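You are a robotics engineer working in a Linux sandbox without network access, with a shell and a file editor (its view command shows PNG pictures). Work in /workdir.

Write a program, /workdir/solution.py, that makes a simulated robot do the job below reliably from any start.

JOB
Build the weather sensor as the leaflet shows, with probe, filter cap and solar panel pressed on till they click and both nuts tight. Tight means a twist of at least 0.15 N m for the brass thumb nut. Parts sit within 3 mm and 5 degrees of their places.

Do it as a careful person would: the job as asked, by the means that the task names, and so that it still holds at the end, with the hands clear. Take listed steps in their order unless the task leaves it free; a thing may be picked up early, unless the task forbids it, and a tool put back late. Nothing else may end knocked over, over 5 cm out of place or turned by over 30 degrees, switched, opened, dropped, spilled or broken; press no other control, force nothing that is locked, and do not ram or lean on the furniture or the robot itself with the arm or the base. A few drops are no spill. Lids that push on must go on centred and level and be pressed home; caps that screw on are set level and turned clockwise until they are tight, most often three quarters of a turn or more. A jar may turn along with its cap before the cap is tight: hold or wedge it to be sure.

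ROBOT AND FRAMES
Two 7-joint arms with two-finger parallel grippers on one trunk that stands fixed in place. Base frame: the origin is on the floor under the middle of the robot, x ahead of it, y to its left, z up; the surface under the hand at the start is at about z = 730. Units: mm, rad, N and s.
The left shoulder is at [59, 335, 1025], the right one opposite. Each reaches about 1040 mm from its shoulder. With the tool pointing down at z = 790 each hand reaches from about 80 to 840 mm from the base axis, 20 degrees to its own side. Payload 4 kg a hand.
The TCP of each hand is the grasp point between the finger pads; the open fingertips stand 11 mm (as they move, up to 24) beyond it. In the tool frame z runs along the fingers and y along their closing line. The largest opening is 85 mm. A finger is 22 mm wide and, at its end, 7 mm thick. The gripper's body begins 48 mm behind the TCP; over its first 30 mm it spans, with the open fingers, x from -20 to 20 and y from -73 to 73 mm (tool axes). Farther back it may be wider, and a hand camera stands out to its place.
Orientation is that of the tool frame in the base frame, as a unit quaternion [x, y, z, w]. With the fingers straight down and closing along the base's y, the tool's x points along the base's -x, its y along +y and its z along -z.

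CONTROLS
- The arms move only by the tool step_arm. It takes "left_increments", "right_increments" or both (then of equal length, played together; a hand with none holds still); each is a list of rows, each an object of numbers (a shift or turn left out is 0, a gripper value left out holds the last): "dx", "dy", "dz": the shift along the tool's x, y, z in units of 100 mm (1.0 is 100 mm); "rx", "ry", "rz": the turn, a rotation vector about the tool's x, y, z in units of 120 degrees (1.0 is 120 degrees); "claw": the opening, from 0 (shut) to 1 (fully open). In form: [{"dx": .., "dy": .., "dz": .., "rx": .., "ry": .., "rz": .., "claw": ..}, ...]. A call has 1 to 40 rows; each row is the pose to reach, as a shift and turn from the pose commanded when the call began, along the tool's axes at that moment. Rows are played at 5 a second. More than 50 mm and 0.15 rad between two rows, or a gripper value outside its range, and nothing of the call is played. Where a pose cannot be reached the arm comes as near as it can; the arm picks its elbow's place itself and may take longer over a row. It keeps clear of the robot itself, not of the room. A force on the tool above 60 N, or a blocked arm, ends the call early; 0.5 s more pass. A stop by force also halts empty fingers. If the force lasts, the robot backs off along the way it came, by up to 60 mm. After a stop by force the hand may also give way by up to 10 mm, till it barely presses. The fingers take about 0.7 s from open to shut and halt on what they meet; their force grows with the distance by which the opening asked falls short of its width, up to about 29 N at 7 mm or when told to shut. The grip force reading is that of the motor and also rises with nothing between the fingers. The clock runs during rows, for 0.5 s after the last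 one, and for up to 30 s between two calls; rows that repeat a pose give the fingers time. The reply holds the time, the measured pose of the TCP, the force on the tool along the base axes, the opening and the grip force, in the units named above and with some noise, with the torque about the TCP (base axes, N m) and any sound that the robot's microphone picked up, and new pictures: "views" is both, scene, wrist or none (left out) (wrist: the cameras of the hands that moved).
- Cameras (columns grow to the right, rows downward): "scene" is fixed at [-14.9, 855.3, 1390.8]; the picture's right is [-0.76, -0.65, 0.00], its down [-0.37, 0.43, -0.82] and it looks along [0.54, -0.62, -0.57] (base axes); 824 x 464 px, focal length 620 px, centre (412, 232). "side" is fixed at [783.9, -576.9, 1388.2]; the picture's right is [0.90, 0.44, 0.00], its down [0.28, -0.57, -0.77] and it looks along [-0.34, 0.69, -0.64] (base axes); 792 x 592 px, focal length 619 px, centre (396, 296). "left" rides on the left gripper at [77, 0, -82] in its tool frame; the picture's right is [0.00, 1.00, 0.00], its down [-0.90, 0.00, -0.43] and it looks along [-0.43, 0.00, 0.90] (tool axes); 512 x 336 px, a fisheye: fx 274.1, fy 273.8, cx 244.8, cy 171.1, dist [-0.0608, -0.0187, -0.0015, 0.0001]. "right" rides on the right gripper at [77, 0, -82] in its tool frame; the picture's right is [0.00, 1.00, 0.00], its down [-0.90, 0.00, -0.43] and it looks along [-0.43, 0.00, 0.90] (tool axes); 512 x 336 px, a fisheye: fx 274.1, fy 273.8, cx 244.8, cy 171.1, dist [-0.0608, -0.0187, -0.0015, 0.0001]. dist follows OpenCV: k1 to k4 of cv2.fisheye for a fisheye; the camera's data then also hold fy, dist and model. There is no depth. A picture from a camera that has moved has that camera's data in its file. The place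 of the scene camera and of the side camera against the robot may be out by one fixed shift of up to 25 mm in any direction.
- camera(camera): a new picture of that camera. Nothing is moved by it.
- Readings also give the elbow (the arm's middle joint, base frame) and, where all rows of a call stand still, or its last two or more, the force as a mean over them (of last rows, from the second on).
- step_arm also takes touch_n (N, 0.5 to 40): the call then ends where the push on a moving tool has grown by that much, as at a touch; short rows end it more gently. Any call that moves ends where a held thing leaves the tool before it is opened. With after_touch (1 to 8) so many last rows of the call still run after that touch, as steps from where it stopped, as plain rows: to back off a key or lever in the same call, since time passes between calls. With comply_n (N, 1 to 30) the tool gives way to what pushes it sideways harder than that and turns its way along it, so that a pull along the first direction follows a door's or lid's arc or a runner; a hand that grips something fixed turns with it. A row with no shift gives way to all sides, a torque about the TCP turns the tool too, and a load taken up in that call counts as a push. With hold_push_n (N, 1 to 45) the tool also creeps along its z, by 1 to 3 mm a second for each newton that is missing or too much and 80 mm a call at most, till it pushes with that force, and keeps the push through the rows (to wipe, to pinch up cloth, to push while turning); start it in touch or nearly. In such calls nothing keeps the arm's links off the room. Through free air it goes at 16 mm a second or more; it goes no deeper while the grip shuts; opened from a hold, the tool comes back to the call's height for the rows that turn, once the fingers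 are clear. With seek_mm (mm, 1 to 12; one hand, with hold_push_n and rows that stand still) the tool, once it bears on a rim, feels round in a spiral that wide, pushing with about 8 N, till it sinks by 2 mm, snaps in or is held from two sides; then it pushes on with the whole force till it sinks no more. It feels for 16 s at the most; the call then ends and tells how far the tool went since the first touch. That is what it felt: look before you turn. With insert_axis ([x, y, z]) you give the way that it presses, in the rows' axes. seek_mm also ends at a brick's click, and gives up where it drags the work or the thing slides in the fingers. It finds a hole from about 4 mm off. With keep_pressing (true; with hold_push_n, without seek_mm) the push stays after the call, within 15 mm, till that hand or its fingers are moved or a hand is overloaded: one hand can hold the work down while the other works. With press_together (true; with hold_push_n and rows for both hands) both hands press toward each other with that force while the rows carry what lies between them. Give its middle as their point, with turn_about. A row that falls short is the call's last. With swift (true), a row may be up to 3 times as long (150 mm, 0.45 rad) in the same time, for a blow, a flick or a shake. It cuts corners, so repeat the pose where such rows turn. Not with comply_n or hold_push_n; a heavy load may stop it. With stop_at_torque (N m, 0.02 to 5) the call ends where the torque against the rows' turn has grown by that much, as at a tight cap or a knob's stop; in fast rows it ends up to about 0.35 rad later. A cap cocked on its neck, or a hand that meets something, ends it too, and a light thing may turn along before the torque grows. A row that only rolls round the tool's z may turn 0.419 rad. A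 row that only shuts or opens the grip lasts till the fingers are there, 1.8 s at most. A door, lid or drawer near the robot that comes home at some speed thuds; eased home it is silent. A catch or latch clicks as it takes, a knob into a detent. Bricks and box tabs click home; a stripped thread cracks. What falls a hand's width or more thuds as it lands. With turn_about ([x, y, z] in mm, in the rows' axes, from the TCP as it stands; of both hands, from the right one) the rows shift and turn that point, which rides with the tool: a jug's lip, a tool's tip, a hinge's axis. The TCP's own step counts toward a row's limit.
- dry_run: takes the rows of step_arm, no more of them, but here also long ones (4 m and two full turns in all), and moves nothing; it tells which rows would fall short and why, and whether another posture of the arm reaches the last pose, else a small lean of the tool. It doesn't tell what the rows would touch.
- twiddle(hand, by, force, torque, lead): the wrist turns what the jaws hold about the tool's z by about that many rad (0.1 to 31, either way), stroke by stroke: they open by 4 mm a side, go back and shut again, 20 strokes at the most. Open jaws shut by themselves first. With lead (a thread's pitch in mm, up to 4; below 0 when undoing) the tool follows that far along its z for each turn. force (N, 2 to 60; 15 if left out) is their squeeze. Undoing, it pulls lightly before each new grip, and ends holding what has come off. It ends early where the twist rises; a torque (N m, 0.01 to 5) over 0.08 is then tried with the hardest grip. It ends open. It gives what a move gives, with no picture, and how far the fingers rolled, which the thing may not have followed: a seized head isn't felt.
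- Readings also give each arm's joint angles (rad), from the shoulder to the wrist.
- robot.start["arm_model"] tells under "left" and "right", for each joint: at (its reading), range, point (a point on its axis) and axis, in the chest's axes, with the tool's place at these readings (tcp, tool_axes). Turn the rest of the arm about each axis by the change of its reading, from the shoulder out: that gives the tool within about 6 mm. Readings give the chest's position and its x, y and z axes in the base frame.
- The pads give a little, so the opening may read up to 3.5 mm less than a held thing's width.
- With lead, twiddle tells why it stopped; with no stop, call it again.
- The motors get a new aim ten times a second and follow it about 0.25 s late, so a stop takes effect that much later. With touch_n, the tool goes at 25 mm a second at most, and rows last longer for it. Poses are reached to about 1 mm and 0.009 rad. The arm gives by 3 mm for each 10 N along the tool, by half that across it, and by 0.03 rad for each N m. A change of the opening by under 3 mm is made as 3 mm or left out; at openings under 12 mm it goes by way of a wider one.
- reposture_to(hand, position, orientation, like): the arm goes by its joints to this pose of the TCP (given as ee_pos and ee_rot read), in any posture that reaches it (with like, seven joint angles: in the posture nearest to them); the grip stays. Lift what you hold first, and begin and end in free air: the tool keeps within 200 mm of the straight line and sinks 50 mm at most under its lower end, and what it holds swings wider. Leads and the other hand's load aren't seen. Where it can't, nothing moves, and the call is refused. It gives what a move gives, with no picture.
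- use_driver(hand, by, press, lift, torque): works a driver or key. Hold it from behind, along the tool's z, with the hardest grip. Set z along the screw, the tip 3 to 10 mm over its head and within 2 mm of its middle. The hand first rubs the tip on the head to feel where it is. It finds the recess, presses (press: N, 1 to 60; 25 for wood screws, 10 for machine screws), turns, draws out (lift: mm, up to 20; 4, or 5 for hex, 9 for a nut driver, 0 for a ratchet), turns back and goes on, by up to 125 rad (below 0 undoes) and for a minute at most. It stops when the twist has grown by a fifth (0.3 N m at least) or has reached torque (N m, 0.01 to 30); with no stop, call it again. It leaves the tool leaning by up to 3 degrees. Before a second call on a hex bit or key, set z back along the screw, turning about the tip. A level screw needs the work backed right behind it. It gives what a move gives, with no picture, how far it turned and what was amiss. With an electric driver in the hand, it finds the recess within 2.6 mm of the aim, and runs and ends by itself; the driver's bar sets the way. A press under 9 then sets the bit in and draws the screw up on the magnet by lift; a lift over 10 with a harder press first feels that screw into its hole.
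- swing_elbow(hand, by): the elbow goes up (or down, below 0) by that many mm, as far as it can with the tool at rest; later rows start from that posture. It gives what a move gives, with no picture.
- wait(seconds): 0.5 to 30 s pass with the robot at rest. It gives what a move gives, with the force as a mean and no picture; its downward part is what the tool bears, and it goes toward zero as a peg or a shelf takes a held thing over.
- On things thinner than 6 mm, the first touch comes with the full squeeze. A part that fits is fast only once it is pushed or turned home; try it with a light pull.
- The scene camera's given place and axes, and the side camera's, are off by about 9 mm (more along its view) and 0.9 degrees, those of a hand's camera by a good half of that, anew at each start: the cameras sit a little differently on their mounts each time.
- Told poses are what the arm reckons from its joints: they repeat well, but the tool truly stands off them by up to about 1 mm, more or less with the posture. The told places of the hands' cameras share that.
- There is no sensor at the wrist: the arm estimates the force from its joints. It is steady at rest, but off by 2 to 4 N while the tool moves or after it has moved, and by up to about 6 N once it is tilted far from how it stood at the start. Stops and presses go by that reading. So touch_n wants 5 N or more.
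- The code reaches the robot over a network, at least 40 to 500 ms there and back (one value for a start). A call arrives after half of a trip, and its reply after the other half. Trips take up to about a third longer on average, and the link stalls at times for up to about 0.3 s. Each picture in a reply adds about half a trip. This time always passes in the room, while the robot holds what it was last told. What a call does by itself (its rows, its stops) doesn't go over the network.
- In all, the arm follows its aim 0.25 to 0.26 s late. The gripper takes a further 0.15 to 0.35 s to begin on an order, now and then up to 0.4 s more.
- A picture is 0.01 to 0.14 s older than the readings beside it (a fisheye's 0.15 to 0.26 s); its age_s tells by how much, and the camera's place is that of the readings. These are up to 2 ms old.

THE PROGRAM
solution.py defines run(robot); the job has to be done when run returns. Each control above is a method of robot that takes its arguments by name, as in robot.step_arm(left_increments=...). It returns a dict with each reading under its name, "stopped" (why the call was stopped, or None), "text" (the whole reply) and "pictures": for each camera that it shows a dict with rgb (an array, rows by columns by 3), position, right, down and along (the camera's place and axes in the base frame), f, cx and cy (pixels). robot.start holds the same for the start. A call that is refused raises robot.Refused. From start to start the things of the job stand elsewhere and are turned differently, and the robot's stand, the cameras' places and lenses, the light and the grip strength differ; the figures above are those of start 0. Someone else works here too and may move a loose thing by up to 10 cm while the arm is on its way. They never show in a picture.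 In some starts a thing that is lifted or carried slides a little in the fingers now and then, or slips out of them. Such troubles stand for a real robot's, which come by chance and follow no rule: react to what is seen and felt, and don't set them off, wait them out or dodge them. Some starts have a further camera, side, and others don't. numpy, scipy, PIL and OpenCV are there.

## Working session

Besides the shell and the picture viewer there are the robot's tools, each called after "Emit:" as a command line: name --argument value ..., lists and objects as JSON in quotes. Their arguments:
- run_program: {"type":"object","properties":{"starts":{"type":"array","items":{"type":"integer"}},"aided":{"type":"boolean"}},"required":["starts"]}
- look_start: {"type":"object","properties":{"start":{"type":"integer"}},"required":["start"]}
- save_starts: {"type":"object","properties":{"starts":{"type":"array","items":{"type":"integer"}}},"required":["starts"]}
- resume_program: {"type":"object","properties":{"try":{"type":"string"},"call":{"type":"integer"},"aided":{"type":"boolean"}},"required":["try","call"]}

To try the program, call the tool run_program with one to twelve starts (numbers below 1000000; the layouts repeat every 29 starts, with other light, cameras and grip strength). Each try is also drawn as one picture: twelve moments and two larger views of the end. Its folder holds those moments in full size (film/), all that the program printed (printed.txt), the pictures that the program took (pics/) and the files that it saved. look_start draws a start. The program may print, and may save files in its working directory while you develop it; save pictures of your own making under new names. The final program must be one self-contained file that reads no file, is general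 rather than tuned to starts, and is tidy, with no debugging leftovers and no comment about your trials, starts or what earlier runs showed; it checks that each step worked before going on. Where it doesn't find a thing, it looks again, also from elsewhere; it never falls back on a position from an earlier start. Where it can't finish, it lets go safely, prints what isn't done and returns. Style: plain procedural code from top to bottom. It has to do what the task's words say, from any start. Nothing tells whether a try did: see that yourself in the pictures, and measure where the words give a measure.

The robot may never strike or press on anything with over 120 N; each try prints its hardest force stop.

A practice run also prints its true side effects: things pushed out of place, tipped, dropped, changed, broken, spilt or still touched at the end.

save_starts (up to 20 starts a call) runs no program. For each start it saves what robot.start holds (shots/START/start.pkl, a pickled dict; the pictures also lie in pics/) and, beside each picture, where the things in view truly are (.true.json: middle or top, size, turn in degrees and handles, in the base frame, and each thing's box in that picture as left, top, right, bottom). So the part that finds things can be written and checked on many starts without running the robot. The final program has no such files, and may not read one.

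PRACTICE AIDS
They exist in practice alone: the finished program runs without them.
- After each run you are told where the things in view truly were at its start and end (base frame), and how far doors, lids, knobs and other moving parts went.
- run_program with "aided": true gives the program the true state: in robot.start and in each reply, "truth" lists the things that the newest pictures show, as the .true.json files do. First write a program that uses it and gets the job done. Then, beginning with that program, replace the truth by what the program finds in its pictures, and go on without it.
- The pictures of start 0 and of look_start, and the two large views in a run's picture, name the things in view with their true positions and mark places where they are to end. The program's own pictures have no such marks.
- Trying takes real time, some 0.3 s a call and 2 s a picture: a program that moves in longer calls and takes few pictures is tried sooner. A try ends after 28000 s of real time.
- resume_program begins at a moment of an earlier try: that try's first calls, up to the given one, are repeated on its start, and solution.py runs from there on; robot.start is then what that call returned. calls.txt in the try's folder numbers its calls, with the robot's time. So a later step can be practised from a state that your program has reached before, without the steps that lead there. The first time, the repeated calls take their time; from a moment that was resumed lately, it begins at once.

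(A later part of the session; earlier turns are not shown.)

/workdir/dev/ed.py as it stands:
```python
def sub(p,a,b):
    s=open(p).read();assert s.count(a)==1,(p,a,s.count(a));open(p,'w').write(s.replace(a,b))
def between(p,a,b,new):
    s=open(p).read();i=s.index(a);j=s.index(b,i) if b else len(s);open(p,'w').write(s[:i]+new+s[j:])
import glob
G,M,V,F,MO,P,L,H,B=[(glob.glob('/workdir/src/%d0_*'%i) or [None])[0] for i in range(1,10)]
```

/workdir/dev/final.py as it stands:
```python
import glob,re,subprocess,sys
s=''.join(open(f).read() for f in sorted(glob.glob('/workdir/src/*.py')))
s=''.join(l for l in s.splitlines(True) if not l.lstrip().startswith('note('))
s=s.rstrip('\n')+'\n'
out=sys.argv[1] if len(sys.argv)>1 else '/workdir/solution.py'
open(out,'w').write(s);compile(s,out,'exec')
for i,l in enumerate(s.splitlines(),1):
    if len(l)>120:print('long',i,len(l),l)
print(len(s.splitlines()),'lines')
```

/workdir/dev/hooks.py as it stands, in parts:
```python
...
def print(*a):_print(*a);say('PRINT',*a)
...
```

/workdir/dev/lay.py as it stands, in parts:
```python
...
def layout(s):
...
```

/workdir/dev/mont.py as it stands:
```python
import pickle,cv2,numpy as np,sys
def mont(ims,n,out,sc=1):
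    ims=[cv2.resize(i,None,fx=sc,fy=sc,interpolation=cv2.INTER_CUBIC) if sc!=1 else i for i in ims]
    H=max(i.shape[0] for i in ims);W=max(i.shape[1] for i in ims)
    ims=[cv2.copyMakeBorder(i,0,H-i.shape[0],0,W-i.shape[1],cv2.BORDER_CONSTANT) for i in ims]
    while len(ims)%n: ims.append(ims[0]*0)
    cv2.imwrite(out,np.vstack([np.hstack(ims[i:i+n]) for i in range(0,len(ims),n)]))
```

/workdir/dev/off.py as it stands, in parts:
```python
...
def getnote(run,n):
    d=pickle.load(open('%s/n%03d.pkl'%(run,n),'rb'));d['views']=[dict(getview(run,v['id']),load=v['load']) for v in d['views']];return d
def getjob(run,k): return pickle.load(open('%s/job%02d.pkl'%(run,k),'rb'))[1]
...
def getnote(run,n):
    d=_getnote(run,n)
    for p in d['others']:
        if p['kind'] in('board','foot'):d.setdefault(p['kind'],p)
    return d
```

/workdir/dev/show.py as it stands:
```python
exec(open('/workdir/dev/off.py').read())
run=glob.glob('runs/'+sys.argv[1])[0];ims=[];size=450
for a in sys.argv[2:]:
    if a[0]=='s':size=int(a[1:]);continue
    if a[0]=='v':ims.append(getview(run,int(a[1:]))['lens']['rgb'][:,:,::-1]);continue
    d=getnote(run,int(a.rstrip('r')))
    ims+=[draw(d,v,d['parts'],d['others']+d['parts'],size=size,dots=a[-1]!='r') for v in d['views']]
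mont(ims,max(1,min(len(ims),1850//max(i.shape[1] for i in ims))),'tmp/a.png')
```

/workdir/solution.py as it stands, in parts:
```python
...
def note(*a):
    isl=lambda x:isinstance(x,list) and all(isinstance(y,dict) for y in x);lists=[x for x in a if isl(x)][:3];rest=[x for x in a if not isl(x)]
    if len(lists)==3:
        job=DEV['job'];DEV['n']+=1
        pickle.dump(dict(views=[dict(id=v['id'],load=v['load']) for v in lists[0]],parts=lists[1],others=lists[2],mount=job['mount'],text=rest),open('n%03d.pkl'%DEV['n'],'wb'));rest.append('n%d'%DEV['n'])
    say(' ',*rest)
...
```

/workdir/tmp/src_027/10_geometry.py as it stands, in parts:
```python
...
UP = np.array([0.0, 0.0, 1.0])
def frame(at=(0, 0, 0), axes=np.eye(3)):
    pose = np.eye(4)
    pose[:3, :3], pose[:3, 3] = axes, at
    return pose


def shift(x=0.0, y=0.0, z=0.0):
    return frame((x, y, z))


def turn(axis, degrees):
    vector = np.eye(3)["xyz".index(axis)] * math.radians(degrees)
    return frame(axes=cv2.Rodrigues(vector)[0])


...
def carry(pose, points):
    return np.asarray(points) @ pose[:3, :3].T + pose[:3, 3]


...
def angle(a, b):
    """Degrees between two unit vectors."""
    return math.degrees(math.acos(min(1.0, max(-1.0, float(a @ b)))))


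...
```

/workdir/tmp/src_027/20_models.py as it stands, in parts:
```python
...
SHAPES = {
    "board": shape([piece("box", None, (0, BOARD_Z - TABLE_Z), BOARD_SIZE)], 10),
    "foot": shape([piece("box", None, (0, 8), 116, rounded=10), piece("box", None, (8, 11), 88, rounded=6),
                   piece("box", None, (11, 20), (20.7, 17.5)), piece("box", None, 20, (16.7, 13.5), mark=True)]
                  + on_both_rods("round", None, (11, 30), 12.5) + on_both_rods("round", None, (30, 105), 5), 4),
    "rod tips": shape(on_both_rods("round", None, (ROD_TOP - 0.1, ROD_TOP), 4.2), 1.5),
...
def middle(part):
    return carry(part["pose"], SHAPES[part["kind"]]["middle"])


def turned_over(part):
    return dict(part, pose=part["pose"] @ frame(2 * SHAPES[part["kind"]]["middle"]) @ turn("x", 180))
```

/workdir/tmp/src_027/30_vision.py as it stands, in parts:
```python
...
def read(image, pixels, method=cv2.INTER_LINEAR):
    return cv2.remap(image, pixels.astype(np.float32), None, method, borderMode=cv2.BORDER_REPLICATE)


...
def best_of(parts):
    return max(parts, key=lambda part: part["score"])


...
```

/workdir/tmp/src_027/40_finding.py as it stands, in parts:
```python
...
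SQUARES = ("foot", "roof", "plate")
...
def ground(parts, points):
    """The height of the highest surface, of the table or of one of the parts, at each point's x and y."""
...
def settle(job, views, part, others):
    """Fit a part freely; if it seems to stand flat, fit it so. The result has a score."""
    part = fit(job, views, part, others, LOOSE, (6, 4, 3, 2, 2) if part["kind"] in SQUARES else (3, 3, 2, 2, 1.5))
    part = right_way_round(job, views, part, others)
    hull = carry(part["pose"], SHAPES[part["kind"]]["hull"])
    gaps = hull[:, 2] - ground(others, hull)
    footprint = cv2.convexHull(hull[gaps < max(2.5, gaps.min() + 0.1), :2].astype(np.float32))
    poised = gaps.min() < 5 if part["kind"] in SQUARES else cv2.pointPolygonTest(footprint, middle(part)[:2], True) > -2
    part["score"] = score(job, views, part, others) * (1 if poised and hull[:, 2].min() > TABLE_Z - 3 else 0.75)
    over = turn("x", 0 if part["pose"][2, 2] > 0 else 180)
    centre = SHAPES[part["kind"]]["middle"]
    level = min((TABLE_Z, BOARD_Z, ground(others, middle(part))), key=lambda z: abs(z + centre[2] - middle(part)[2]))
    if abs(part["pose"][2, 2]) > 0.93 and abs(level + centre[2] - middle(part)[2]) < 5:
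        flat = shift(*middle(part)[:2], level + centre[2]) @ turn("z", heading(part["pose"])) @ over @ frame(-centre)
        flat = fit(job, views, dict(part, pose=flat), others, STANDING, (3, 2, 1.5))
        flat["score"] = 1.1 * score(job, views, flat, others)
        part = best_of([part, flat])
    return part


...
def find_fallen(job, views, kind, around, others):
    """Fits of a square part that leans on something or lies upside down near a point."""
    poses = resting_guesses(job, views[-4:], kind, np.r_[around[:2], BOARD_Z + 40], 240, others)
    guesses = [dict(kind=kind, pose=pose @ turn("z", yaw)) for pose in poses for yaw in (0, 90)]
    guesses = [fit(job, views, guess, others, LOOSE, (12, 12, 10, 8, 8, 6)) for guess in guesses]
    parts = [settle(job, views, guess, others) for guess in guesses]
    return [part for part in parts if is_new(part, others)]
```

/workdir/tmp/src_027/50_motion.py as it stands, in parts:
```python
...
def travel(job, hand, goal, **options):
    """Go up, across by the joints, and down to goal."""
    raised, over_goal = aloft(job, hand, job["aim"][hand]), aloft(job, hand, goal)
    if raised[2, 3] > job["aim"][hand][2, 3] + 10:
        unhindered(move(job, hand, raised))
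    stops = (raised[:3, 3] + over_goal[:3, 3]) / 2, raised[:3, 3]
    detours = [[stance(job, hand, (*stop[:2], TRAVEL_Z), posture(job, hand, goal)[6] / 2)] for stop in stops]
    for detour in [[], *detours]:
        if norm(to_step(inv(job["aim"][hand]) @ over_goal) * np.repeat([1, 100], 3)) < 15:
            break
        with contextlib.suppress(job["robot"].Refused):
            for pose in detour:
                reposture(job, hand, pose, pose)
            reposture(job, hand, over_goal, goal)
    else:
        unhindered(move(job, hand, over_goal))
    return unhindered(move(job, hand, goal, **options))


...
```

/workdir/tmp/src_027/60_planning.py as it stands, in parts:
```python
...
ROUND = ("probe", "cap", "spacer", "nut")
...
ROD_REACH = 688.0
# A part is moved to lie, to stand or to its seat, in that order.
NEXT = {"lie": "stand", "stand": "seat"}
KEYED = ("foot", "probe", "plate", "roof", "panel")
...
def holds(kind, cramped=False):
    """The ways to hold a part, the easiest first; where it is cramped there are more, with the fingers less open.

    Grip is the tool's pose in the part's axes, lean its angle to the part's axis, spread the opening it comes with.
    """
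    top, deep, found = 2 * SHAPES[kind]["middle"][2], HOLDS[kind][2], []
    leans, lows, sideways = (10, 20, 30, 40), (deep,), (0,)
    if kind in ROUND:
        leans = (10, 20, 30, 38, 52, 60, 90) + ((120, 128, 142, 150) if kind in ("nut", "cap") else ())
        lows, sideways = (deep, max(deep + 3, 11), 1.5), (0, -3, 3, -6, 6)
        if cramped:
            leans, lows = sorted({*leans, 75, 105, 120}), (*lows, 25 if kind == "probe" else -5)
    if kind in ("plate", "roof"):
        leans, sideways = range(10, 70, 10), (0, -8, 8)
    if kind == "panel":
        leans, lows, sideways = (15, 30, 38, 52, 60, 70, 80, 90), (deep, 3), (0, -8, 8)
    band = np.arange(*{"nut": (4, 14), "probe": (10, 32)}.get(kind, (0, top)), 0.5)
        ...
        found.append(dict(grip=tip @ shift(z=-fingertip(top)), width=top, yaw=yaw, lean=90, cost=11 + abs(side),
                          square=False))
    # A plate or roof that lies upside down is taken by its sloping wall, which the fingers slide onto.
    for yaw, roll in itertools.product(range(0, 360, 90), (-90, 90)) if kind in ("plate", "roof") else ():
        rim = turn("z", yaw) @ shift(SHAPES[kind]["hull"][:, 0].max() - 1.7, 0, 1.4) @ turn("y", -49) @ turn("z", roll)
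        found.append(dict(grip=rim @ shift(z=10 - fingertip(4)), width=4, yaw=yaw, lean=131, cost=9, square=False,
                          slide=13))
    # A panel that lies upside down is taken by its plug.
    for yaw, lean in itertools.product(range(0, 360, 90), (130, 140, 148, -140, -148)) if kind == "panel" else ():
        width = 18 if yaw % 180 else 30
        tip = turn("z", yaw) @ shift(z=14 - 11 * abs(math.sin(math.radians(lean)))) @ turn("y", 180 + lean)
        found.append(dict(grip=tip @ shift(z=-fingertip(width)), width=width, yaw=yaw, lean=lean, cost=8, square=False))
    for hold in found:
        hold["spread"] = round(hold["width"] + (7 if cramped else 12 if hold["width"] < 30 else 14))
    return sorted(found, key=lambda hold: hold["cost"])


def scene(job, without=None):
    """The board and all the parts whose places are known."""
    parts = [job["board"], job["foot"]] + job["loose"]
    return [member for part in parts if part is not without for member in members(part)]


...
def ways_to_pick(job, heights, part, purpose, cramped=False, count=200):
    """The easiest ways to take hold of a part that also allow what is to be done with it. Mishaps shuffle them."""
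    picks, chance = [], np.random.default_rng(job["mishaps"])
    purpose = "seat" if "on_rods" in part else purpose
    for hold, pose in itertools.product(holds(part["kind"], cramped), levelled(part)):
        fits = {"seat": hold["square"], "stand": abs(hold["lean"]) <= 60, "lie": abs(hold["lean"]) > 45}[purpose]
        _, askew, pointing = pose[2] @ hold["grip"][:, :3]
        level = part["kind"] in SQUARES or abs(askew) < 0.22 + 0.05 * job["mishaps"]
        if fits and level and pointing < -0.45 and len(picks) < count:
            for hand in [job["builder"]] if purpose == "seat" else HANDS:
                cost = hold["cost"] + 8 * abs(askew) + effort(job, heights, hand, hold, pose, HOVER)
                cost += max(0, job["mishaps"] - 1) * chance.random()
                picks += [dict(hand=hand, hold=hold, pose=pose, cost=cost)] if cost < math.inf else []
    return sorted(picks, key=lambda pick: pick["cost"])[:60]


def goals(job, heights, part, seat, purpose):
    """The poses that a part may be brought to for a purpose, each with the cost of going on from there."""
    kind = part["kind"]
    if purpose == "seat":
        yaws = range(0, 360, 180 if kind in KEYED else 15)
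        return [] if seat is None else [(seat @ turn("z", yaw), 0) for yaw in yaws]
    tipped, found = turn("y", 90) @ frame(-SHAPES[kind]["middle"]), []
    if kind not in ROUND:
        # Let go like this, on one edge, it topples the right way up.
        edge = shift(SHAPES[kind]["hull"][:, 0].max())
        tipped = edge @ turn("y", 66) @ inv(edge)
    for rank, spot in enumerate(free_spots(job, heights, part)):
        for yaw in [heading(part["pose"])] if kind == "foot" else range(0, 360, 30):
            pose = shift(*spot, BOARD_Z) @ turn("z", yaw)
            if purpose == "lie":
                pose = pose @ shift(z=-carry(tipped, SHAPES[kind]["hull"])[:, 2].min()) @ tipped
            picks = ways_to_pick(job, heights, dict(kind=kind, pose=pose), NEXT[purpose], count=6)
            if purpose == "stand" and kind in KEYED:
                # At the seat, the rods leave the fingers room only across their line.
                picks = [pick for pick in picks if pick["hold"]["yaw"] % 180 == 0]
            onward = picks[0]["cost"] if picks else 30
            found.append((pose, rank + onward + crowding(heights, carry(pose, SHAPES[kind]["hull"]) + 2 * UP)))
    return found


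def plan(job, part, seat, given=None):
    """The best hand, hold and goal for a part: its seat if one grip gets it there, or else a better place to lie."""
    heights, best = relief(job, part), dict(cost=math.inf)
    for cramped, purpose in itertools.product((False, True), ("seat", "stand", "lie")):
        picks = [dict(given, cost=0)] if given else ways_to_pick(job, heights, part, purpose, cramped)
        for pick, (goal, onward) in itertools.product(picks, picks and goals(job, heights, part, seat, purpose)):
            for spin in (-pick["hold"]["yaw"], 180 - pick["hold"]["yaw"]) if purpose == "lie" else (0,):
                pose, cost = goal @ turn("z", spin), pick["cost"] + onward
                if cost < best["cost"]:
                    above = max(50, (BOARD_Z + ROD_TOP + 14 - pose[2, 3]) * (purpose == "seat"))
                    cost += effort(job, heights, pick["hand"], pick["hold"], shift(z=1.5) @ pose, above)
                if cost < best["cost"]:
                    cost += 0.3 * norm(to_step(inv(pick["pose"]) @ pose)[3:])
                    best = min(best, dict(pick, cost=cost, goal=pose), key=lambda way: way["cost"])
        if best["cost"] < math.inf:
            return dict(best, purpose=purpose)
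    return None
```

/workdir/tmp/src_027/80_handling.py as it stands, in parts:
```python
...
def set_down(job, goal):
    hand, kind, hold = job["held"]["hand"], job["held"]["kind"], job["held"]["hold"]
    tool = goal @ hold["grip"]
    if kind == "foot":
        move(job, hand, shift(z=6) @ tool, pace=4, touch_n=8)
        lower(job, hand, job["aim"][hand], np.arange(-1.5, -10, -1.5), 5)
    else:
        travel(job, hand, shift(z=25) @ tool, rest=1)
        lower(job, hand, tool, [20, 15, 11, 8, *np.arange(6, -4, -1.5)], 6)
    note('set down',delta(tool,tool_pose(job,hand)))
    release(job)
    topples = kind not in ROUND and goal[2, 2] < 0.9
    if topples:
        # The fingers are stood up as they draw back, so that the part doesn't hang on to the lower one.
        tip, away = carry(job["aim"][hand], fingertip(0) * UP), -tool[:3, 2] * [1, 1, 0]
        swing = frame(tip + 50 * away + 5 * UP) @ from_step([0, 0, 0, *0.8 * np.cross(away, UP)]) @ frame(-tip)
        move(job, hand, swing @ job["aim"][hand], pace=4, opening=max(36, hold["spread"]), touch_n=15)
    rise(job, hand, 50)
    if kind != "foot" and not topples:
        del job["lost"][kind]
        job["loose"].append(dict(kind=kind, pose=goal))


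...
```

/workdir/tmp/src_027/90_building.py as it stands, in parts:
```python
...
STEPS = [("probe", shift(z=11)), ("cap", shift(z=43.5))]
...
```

```bash
cd /workdir && cat > tmp/e1.py <<'E'
exec(open('/workdir/dev/ed.py').read())
sub(F,'''    over = turn("x", 0 if part["pose"][2, 2] > 0 else 180)
''','''    if part["kind"] in SQUARES and part["pose"][2, 2] < 0:
        # Upside down it has only its rim to match, which is as clear on one that is the right way up.
        part["score"] *= 0.66
    over = turn("x", 0 if part["pose"][2, 2] > 0 else 180)
''')
sub(F,'''    parts = [settle(job, views, guess, others) for guess in guesses]
    return''','''    parts = [settle(job, views, guess, others) for guess in guesses]
    on_same_rim = best_of(parts)["pose"] @ turn("x", 180) @ shift(z=-2.8)
    parts += [settle(job, views, dict(kind=kind, pose=on_same_rim @ turn("z", yaw)), others) for yaw in (0, 90)]
    return''')
sub(MO,'''    stops = (raised[:3, 3] + over_goal[:3, 3]) / 2, raised[:3, 3]
''','''    stops = (raised[:3, 3] + over_goal[:3, 3]) / 2, over_goal[:3, 3], raised[:3, 3]
''')
E
python tmp/e1.py; cat dev/t68.py; grep -n -A40 "DROP panel" runs/027_start204/log.txt | cut -c1-200 | head -60; python dev/show.py 027_start204 $(grep "search panel" runs/027_start204/log.txt | head -1 | sed 's/.* n//')
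```

```text
exec(open('/workdir/dev/lay.py').read())
rng=np.random.default_rng(1)
jobs=[layout(s) for s in (27,0,1,7)]
for n in range(20):
    job=dict(jobs[n%4],mishaps=1);k=14;kind='panel'
    job['foot']=dict(job['foot'],riders=[dict(kind=a,pose=b) for a,b in STEPS[:k]]);job['loose']=[]
    xy=job['board']['pose'][:2,3]+[rng.uniform(-130,140),rng.uniform(-370,-95)];yaw=rng.uniform(0,360)
    tilt=turn('y',180) if n<14 else turn('y',90) if n<16 else turn('y',51) if n<18 else turn('x',39)
    pose=shift(*xy)@turn('z',yaw)@tilt@frame(-SHAPES[kind]['middle'])
    hull=carry(pose,SHAPES[kind]['hull']);gaps=hull[:,2]-ground(scene(job),hull);pose=shift(z=-gaps.min())@pose
    part=dict(kind=kind,pose=pose);job['loose']=[part];t=time.time()
    w=plan(job,part,job['foot']['pose']@STEPS[k][1])
    print(n,xy.round(),round(yaw),w and (w['hand'],w['purpose'],int(w['hold']['lean']),round(w['cost'],1),round(angle((w['goal']@w['hold']['grip'])[:3,2],-UP))),'%.0fs'%(time.time()-t),flush=True)
for run,n,kind,around,true in sum([pickle.load(open(f,'rb')) for f in sorted(glob.glob('tmp/fallen?.pkl'))],[]):
    d=getnote('runs/'+run,n);k=sum(norm(middle(p)[:2]-middle(d['foot'])[:2])<40 for p in d['others'][2:])
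    job=dict(getjob('runs/'+run,k),mishaps=1);job['loose']=d['others'][2+k:]+[true];job['foot']['pose']=d['foot']['pose']
    w=plan(job,true,None)
    print(run,n,kind,round(angle(true['pose'][:3,2],UP)),on_sensor(job,true),w and (w['hand'],w['purpose'],int(w['hold']['lean']),w['hold']['width'],round(w['cost'],1)),flush=True)
275:DROP panel 75
276:PRINT Trying again: DROP panel 75.
277-  foot 0.60 2 -0.4 0 0 0 0 -0.1 n96
278-  tips False 0.00 0 0 0 0 0 0
279-  on seat 0.10 0 -0.2 5.3 -0.7 -0.2 0.3 n97
280-  on seat 0.10 0 -0.2 5.3 -0.7 -0.2 0.3 n98
281-  search panel [([655.0, -97.0, 753.0], 178, 0.61)] n99
282-PRINT Trying again: there is no way to take the panel.
283-  search panel [([656.0, -97.0, 754.0], 179, 0.67)] n100
284-PRINT Trying again: there is no way to take the panel.
285-  search panel [([656.0, -98.0, 752.0], 180, 0.63)] n101
286-PRINT Trying again: there is no way to take the panel.
287-  search panel [([655.0, -96.0, 752.0], 180, 0.63)] n102
288-PRINT Trying again: there is no way to take the panel.
289-  search panel [([656.0, -97.0, 754.0], 179, 0.66)] n103
290-PRINT Trying again: there is no way to take the panel.
291-  search panel [([655.0, -97.0, 752.0], 180, 0.62)] n104
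292-PRINT Trying again: there is no way to take the panel.
293-  search panel [([656.0, -97.0, 754.0], 179, 0.61)] n105
294-PRINT Trying again: there is no way to take the panel.
295-  search panel [([656.0, -97.0, 752.0], 180, 0.68)] n106
296-PRINT Trying again: there is no way to take the panel.
297-PRINT Stopped, as too much went wrong. Not done: panel.
298-END riders 14 t 1475.4 real 2771
```

View /workdir/tmp/a.png

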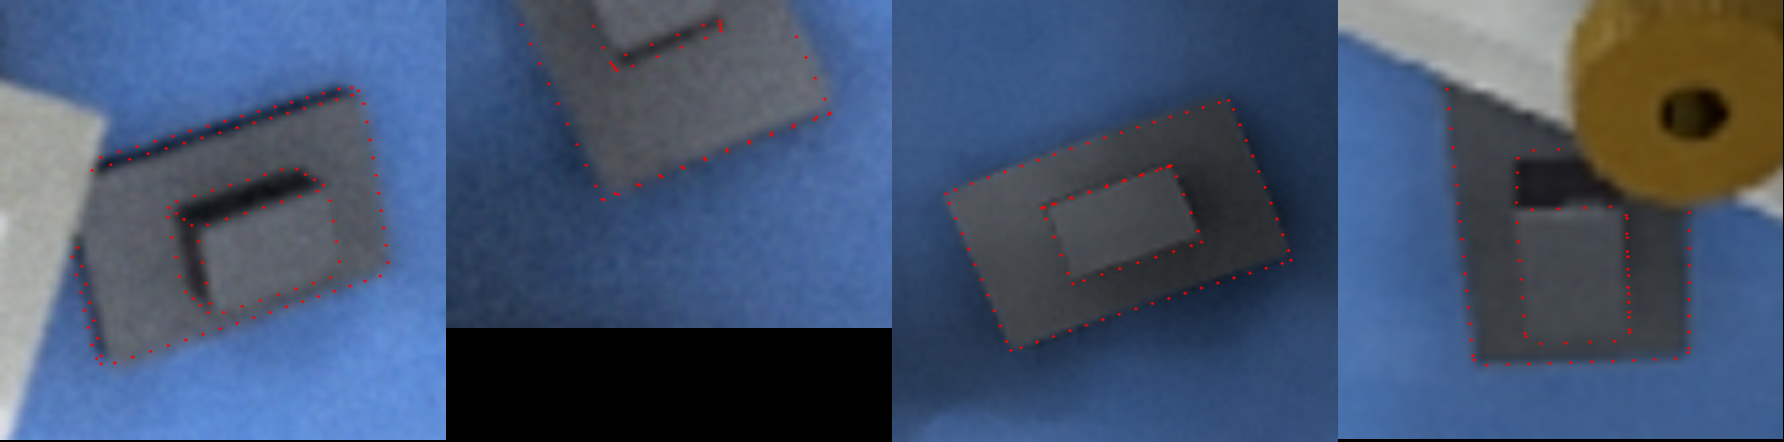

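```bash
cd /workdir && cat > tmp/e2.py <<'E'
exec(open('/workdir/dev/ed.py').read())
sub(P,'''# A part is moved to lie, to stand or to its seat, in that order.
NEXT = {"lie": "stand", "stand": "seat"}''','''# A part is moved to where it has room, to lie, to stand or to its seat, in that order.
NEXT = {"room": "lie", "lie": "stand", "stand": "seat"}''')
sub(P,'''((120, 128, 142, 150) if kind''','''((120, 128, 142, 150, 180) if kind''')
sub(P,'''    for yaw, lean in itertools.product(range(0, 360, 90), (130, 140, 148, -140, -148)) if kind == "panel" else ():
''','''    for yaw, lean in itertools.product(range(0, 360, 90), (130, 140, 148, 180, -140, -148)) if kind == "panel" else ():
''')
sub(P,'''        fits = {"seat": hold["square"], "stand": abs(hold["lean"]) <= 60, "lie": abs(hold["lean"]) > 45}[purpose]
''','''        lean = abs(hold["lean"])
        fits = {"seat": hold["square"], "stand": lean <= 60, "lie": 45 < lean < 180, "room": lean >= 140}[purpose]
''')
sub(P,'''            if purpose == "lie":
                pose = pose @''','''            if purpose == "room":
                pose = turned_over(dict(kind=kind, pose=pose))["pose"]
            if purpose == "lie":
                pose = pose @''')
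sub(P,'''("seat", "stand", "lie")):''','''("seat", "stand", "lie", "room")):''')
sub(H,'''kind not in ROUND and goal[2, 2] < 0.9''','''kind not in ROUND and abs(goal[2, 2]) < 0.9''')
E
python tmp/e2.py
cat > dev/t72.py <<'E'
exec(open('/workdir/dev/lay.py').read())
def chain(job,part,seat):
    out=[]
    for i in range(5):
        t=time.time();w=plan(job,part,seat)
        out.append(w and (w['hand'],w['purpose'],int(w['hold']['lean']),round(float(w['cost']),1),middle(dict(part,pose=w['goal'])).round().tolist(),'%.0fs'%(time.time()-t)))
        if not w or w['purpose']!='room':break
        part['pose']=w['goal']
    return out
if sys.argv[1]=='0':
    d=getnote('runs/027_start204',101);job=dict(getjob('runs/027_start204',14),mishaps=1);p=best_of(d['parts']);job['loose']=[p]
    print(chain(job,p,job['foot']['pose']@STEPS[14][1]),flush=True)
rng=np.random.default_rng(int(sys.argv[1]))
jobs=[layout(s) for s in (27,0,1,7)]
for n in range(16):
    job=dict(jobs[n%4],mishaps=1);k=14 if n<10 else 13;kind=STEPS[k][0]
    job['foot']=dict(job['foot'],riders=[dict(kind=a,pose=b) for a,b in STEPS[:k]]);job['loose']=[]
    while True:
        off=rng.uniform(-140,140,2);xy=carry(job['foot']['pose'],np.r_[off,0])[:2]
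        if abs(off).max()>(102 if k==14 else 76) and abs(xy[0]-job['board']['pose'][0,3])<135 and (k==14 or abs(off).max()<100):break
    yaw=rng.uniform(0,360)
    pose=shift(*xy)@turn('z',yaw)@turn('y',180)@frame(-SHAPES[kind]['middle'])
    hull=carry(pose,SHAPES[kind]['hull']);gaps=hull[:,2]-ground(scene(job),hull);pose=shift(z=-gaps.min())@pose
    part=dict(kind=kind,pose=pose);job['loose']=[part]
    print(n,kind,xy.round(),off.round(),round(yaw),chain(job,part,job['foot']['pose']@STEPS[k][1]),flush=True)
E
cat > dev/t73.py <<'E'
exec(open('/workdir/dev/off.py').read())
for run,n in [('027_start169',78),('027_start169',85),('027_start169',99),('026_start169',78),('027_start208',76),('027_start204',67),('027_start160',76),('027_start159',35),('026_start159',37),('026_start167',22),('027_start208',55)]:
    d=getnote('runs/'+run,n);p=best_of(d['parts']);t=time.time()
    F=find_fallen(d,d['views'],p['kind'],(middle(p)+middle(d['foot']))/2 if norm(middle(p)-middle(d['foot']))<150 else middle(p)+20,d['others']);F.sort(key=lambda p:-p['score'])
    print(run,n,round(angle(p['pose'][:3,2],UP)),[(round(angle(q['pose'][:3,2],UP)),round(float(q['score']),2)) for q in F[:4]],'%.0fs'%(time.time()-t),flush=True)
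E
(timeout 560 python dev/t72.py 0 > tmp/o0.txt 2>&1 &  timeout 560 python dev/t73.py > tmp/o1.txt 2>&1; wait); cat tmp/o0.txt tmp/o1.txt
```

```text
[('right', 'room', 180, 17.2, [545.0, -130.0, 752.0], '3s'), ('left', 'lie', 130, 15.0, [564.0, -141.0, 757.0], '2s')]
0 panel [779. -53.] [ 88. 116.] 218 [None]
1 panel [651.  13.] [122.  88.] 1 [('right', 'lie', 130, 16.5, [618.0, -31.0, 757.0], '2s')]
2 panel [ 748. -104.] [139. 135.] 247 [('right', 'lie', 130, 17.4, [536.0, -111.0, 757.0], '2s')]
3 panel [735.  76.] [109. 122.] 129 [('left', 'lie', 130, 16.7, [655.0, -16.0, 757.0], '1s')]
4 panel [772.  65.] [-30. 109.] 82 [None]
5 panel [668. 208.] [-73. 105.] 21 [('left', 'lie', 130, 17.6, [682.0, 263.0, 757.0], '2s')]
6 panel [635. 150.] [-115.   22.] 108 [('left', 'lie', 130, 16.6, [667.0, 201.0, 757.0], '2s')]
7 panel [575.  61.] [124. -38.] 38 [('left', 'lie', 130, 15.9, [562.0, -129.0, 757.0], '1s')]
8 panel [783.  -1.] [ 36. 120.] 159 [None]
9 panel [563.   8.] [127.  -0.] 153 [('right', 'room', 180, 16.6, [562.0, -55.0, 752.0], '2s'), ('right', 'lie', 130, 17.1, [551.0, -36.0, 757.0], '2s')]
10 nut [693.  27.] [ 8. 80.] 149 [('left', 'room', -180, 30.5, [716.0, 195.0, 748.0], '4s'), ('left', 'lie', -120, 21.4, [716.0, 255.0, 752.0], '5s')]
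11 nut [607.  95.] [90. -6.] 84 [('right', 'lie', -120, 20.7, [546.0, 5.0, 752.0], '5s')]
12 nut [680. -52.] [87. 17.] 104 [('right', 'lie', -120, 23.3, [601.0, 215.0, 752.0], '5s')]
13 nut [652. 159.] [-24.  89.] 226 [('left', 'room', 180, 26.4, [722.0, 240.0, 748.0], '6s'), ('left', 'lie', -120, 22.8, [697.0, 355.0, 752.0], '6s')]
14 nut [705.  59.] [-24.  92.] 4 [('left', 'room', 180, 26.3, [716.0, 195.0, 748.0], '4s'), ('left', 'lie', -120, 21.4, [716.0, 255.0, 752.0], '5s')]
15 nut [660.  98.] [87. 47.] 345 [('right', 'lie', -120, 20.9, [576.0, -5.0, 752.0], '5s')]
027_start169 78 138 [(42, 0.58), (42, 0.58), (42, 0.58), (42, 0.58)] 64s
027_start169 85 129 [(52, 0.57), (52, 0.57), (52, 0.47), (52, 0.47)] 55s
027_start169 99 130 [(52, 0.57), (52, 0.57), (52, 0.48), (50, 0.46)] 61s
026_start169 78 45 [(45, 0.56), (45, 0.56), (45, 0.55), (45, 0.55)] 62s
027_start208 76 63 [(63, 0.6), (63, 0.6), (63, 0.6), (63, 0.6)] 58s
027_start204 67 57 [(57, 0.5), (57, 0.48), (57, 0.43), (56, 0.41)] 58s
027_start160 76 70 [(70, 0.63), (70, 0.63), (70, 0.63), (70, 0.58)] 74s
027_start159 35 180 [(180, 0.93), (180, 0.93), (180, 0.93), (180, 0.93)] 64s
026_start159 37 174 [(180, 0.74), (180, 0.74), (180, 0.74), (180, 0.74)] 33s
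```

```bash
cd /workdir && for s in 159 163 203 207 201 169; do echo == $s; grep -B4 -A4 "shut to" runs/027_start$s/log.txt | cut -c1-170 | head -12; done
```

```text
== 159
  inspect panel 0.56 1.6 -1.9 -2.1 -4.3 -3.2 -0.8 n86
  PLAN panel [749. -73. 748.] tilt 7 right stand lean 15 cost 2.2
  inspect panel 0.53 0.1 0.1 -0.7 0.3 0.4 0 n87
  grasp 0.0 -0.8 0.2 0.5 0.2 -0.3 0
PRINT Trying again: the fingers shut to 0 mm on the panel.
  search panel [([688.0, -117.0, 752.0], 0, 0.63)] n88
  PLAN panel [ 688. -117.  752.] tilt 0 right stand lean 0 cost 0.2
  inspect panel 0.45 0.4 0 0 0 0 0 n89
  grasp 70.0 -0.1 -0.3 0.1 -0.1 0.1 -0.3
== 163
STEP 4 spacer call 167 t 456.4 real 970
  PLAN spacer [558. -66. 750.] tilt 0 left seat lean 0 cost 1.6
  inspect spacer 0.75 -0.4 0.4 0 0 0 0 n33
  grasp 0.0 -0.3 -0.2 0.3 -0.1 -0.1 0.1
PRINT Trying again: the fingers shut to 0 mm on the spacer.
  search spacer [([544.0, -146.0, 749.0], 0, 0.74)] n34
  PLAN spacer [522. -65. 750.] tilt 0 left seat lean 0 cost 1.6
  inspect spacer 0.75 -0.3 0.2 0 0 0 0 n35
  grasp 12.9 -0.2 -0.2 0 0 0 0.2
== 203
STEP 4 spacer call 155 t 372.1 real 846
  PLAN spacer [485. 102. 750.] tilt 0 left seat lean 0 cost 1.8
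  inspect spacer 0.69 0.2 -0.3 0 0 0 0 n30
  grasp 0.0 0.5 -0.3 -2.8 -0.3 0.2 0
PRINT Trying again: the fingers shut to 0 mm on the spacer.
  foot 0.73 2 -0.2 -0.7 0.1 0 0 -0.2 n31
  tips True 0.86 0 0.2 0 0 0 0
  on seat 0.14 0.3 0.3 4.2 0.3 -0.1 0 n32
  on seat 0.14 0.3 0.3 4.2 0.3 -0.1 0 n33
== 207
STEP 4 spacer call 231 t 660.8 real 1257
  PLAN spacer [561.  85. 750.] tilt 0 left seat lean 0 cost 1.6
  inspect spacer 0.73 0 0 0 0 0 0 n43
  grasp 0.0 -0.1 0 0.5 0.1 0 0.3
PRINT Trying again: the fingers shut to 0 mm on the spacer.
  foot 0.61 2 0.2 -0.2 0 0 0 0.1 n44
  tips True 0.87 0.8 0.8 0 0 0 -0.1
  on seat 0.11 0.1 0.3 3.6 0.1 0 0 n45
  on seat 0.12 -0.2 -0.3 37.2 0 -0.1 0 n46
== 201
STEP 2 plate call 87 t 235.8 real 651
  PLAN plate [663. 211. 752.] tilt 0 left seat lean 0 cost 1.0
  inspect plate 0.73 0.3 -0.2 0.2 0 0 0.1 n15
  grasp 0.0 0.1 0.4 0.2 0 -0.1 0
PRINT Trying again: the fingers shut to 0 mm on the plate.
  search plate [([660.0, 299.0, 752.0], 0, 0.85)] n16
  PLAN plate [660. 299. 752.] tilt 0 left seat lean 0 cost 1.1
  inspect plate 0.75 0.2 0.2 0.2 0 0 0.1 n17
  grasp 60.7 -0.2 0 -0.3 0 0.2 0
== 169
  set down 0.7 0.1 -0.4 0 0 -0.3
  PLAN roof [701.  85. 754.] tilt 0 left seat lean 0 cost 0.5
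  inspect roof 0.68 0.1 -0.2 0.1 0 0 0.1 n71
  grasp 0.0 -0.2 0.1 0.3 -0.1 -0.2 -0.2
PRINT Trying again: the fingers shut to 0 mm on the roof.
  search roof [([754.0, 12.0, 753.0], 0, 0.74)] n72
  PLAN roof [754.  12. 753.] tilt 0 right stand lean 20 cost 3.7
  inspect roof 0.65 -0.8 0.6 0 0 0 -0.3 n73
  grasp 23.8 0.5 0.1 0.2 0 0 -0.2
--
  search roof [([637.0, 176.0, 792.0], 138, 0.77), ([637.0, 176.0, 792.0], 138, 0.77)] n78
  PLAN roof [637. 176. 792.] tilt 138 left lie lean 131 cost 17.9
```

```bash
cd /workdir && (timeout 500 python dev/t25.py 0 > tmp/o0.txt 2>&1 &  timeout 500 python dev/t25.py 1 > tmp/o1.txt 2>&1; wait); cut -c1-200 tmp/o0.txt tmp/o1.txt | tail -40; python dev/final.py; python dev/lint.py
```

```text
0 [panel t52 r lie L-90 c11>[613. -66.]][panel t66 r stand L-15 c4>[602. -60.]] 11s
2 ..... 17s
4 . 9s
6 [probe t90 l stand L52 c10>[726. 370.]].... 15s
8 ..[panel t25 r stand L0 c3>[ 566. -110.]] 11s
10 [cap t89 l lie L90 c18>[ 576. -113.]][cap t90 l stand L-30 c7>[ 571. -105.]]...... 24s
12 .....[nut t7 l seat L0 c7>[663. 269.]]. 14s
14 . 8s
16 [probe t92 l lie L-90 c12>[577. 359.]][probe t90 l stand L52 c7>[577. 381.]].... 14s
18 ... 10s
20 [cap t92 l lie L-120 c15>[ 486. -155.]][cap t90 r stand L52 c9>[ 536. -110.]][spacer t89 r stand L-30 c11>[ 506. -115.]]..[nut t178 r lie L-120 c20>[503. -95.]][nut t90 l stand L-30 c8>[496. -95.]]
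22 ...... 18s
24 .. 10s
26 ...[nut t55 l stand L10 c7>[ 556. -105.]]. 16s
28 [probe t91 l stand L-52 c11>[691. 375.]].[spacer t92 r stand L-30 c9>[596. 265.]]..[spacer t90 r stand L60 c9>[596. 265.]][roof t0 l stand L30 c7>[726. 265.]]. 22s
1 [cap t95 l stand L60 c19>[ 546. -130.]]..... 20s
3 FOOT 709 [-31.   4.]..... 17s
5 [spacer t89 r stand L-30 c8>[497. -46.]].. 12s
7 ... 11s
9 ...... 17s
11 [cap t89 r stand L52 c13>[496. -60.]][spacer t90 l lie L90 c19>[492.  67.]][spacer t90 l stand L-30 c9>[496.  75.]].. 20s
13 . 8s
15 . 7s
17 .... 8s
19 [spacer t90 l stand L-38 c11>[ 496. -125.]]. 10s
21 [probe t89 l lie L-90 c12>[496. 354.]][probe t90 l stand L-52 c8>[496. 376.]][cap t89 l stand L52 c8>[ 536. -119.]]... 18s
23 [spacer t90 r stand L-38 c10>[496. -95.]]..... 13s
25 [probe t90 l stand L52 c8>[571. 480.]]. 12s
27 ....[spacer t90 l stand L60 c14>[596. -80.]]... 22s
1804 lines
unused top set()
```

```bash
cd /workdir && cp solution.py tmp/solution_028.py && rm -rf tmp/src_028 && cp -r src tmp/src_028 && grep -c "note(" solution.py; grep -n "open(\|pickle\|truth" solution.py; head -30 solution.py; df -h /workdir | tail -1
```

```text
0
import contextlib
import functools
import itertools
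import math
import re

import cv2
import numpy as np
from numpy.linalg import inv, norm
from scipy.spatial.transform import Rotation

# ---------------------------------------------------------------- geometry
# A pose is a 4 x 4 matrix. Lengths are in mm.

UP = np.array([0.0, 0.0, 1.0])


def frame(at=(0, 0, 0), axes=np.eye(3)):
    pose = np.eye(4)
    pose[:3, :3], pose[:3, 3] = axes, at
    return pose


def shift(x=0.0, y=0.0, z=0.0):
    return frame((x, y, z))


def turn(axis, degrees):
    vector = np.eye(3)["xyz".index(axis)] * math.radians(degrees)
    return frame(axes=cv2.Rodrigues(vector)[0])
/dev/vda        252G  9.1G   73G  12% /
```

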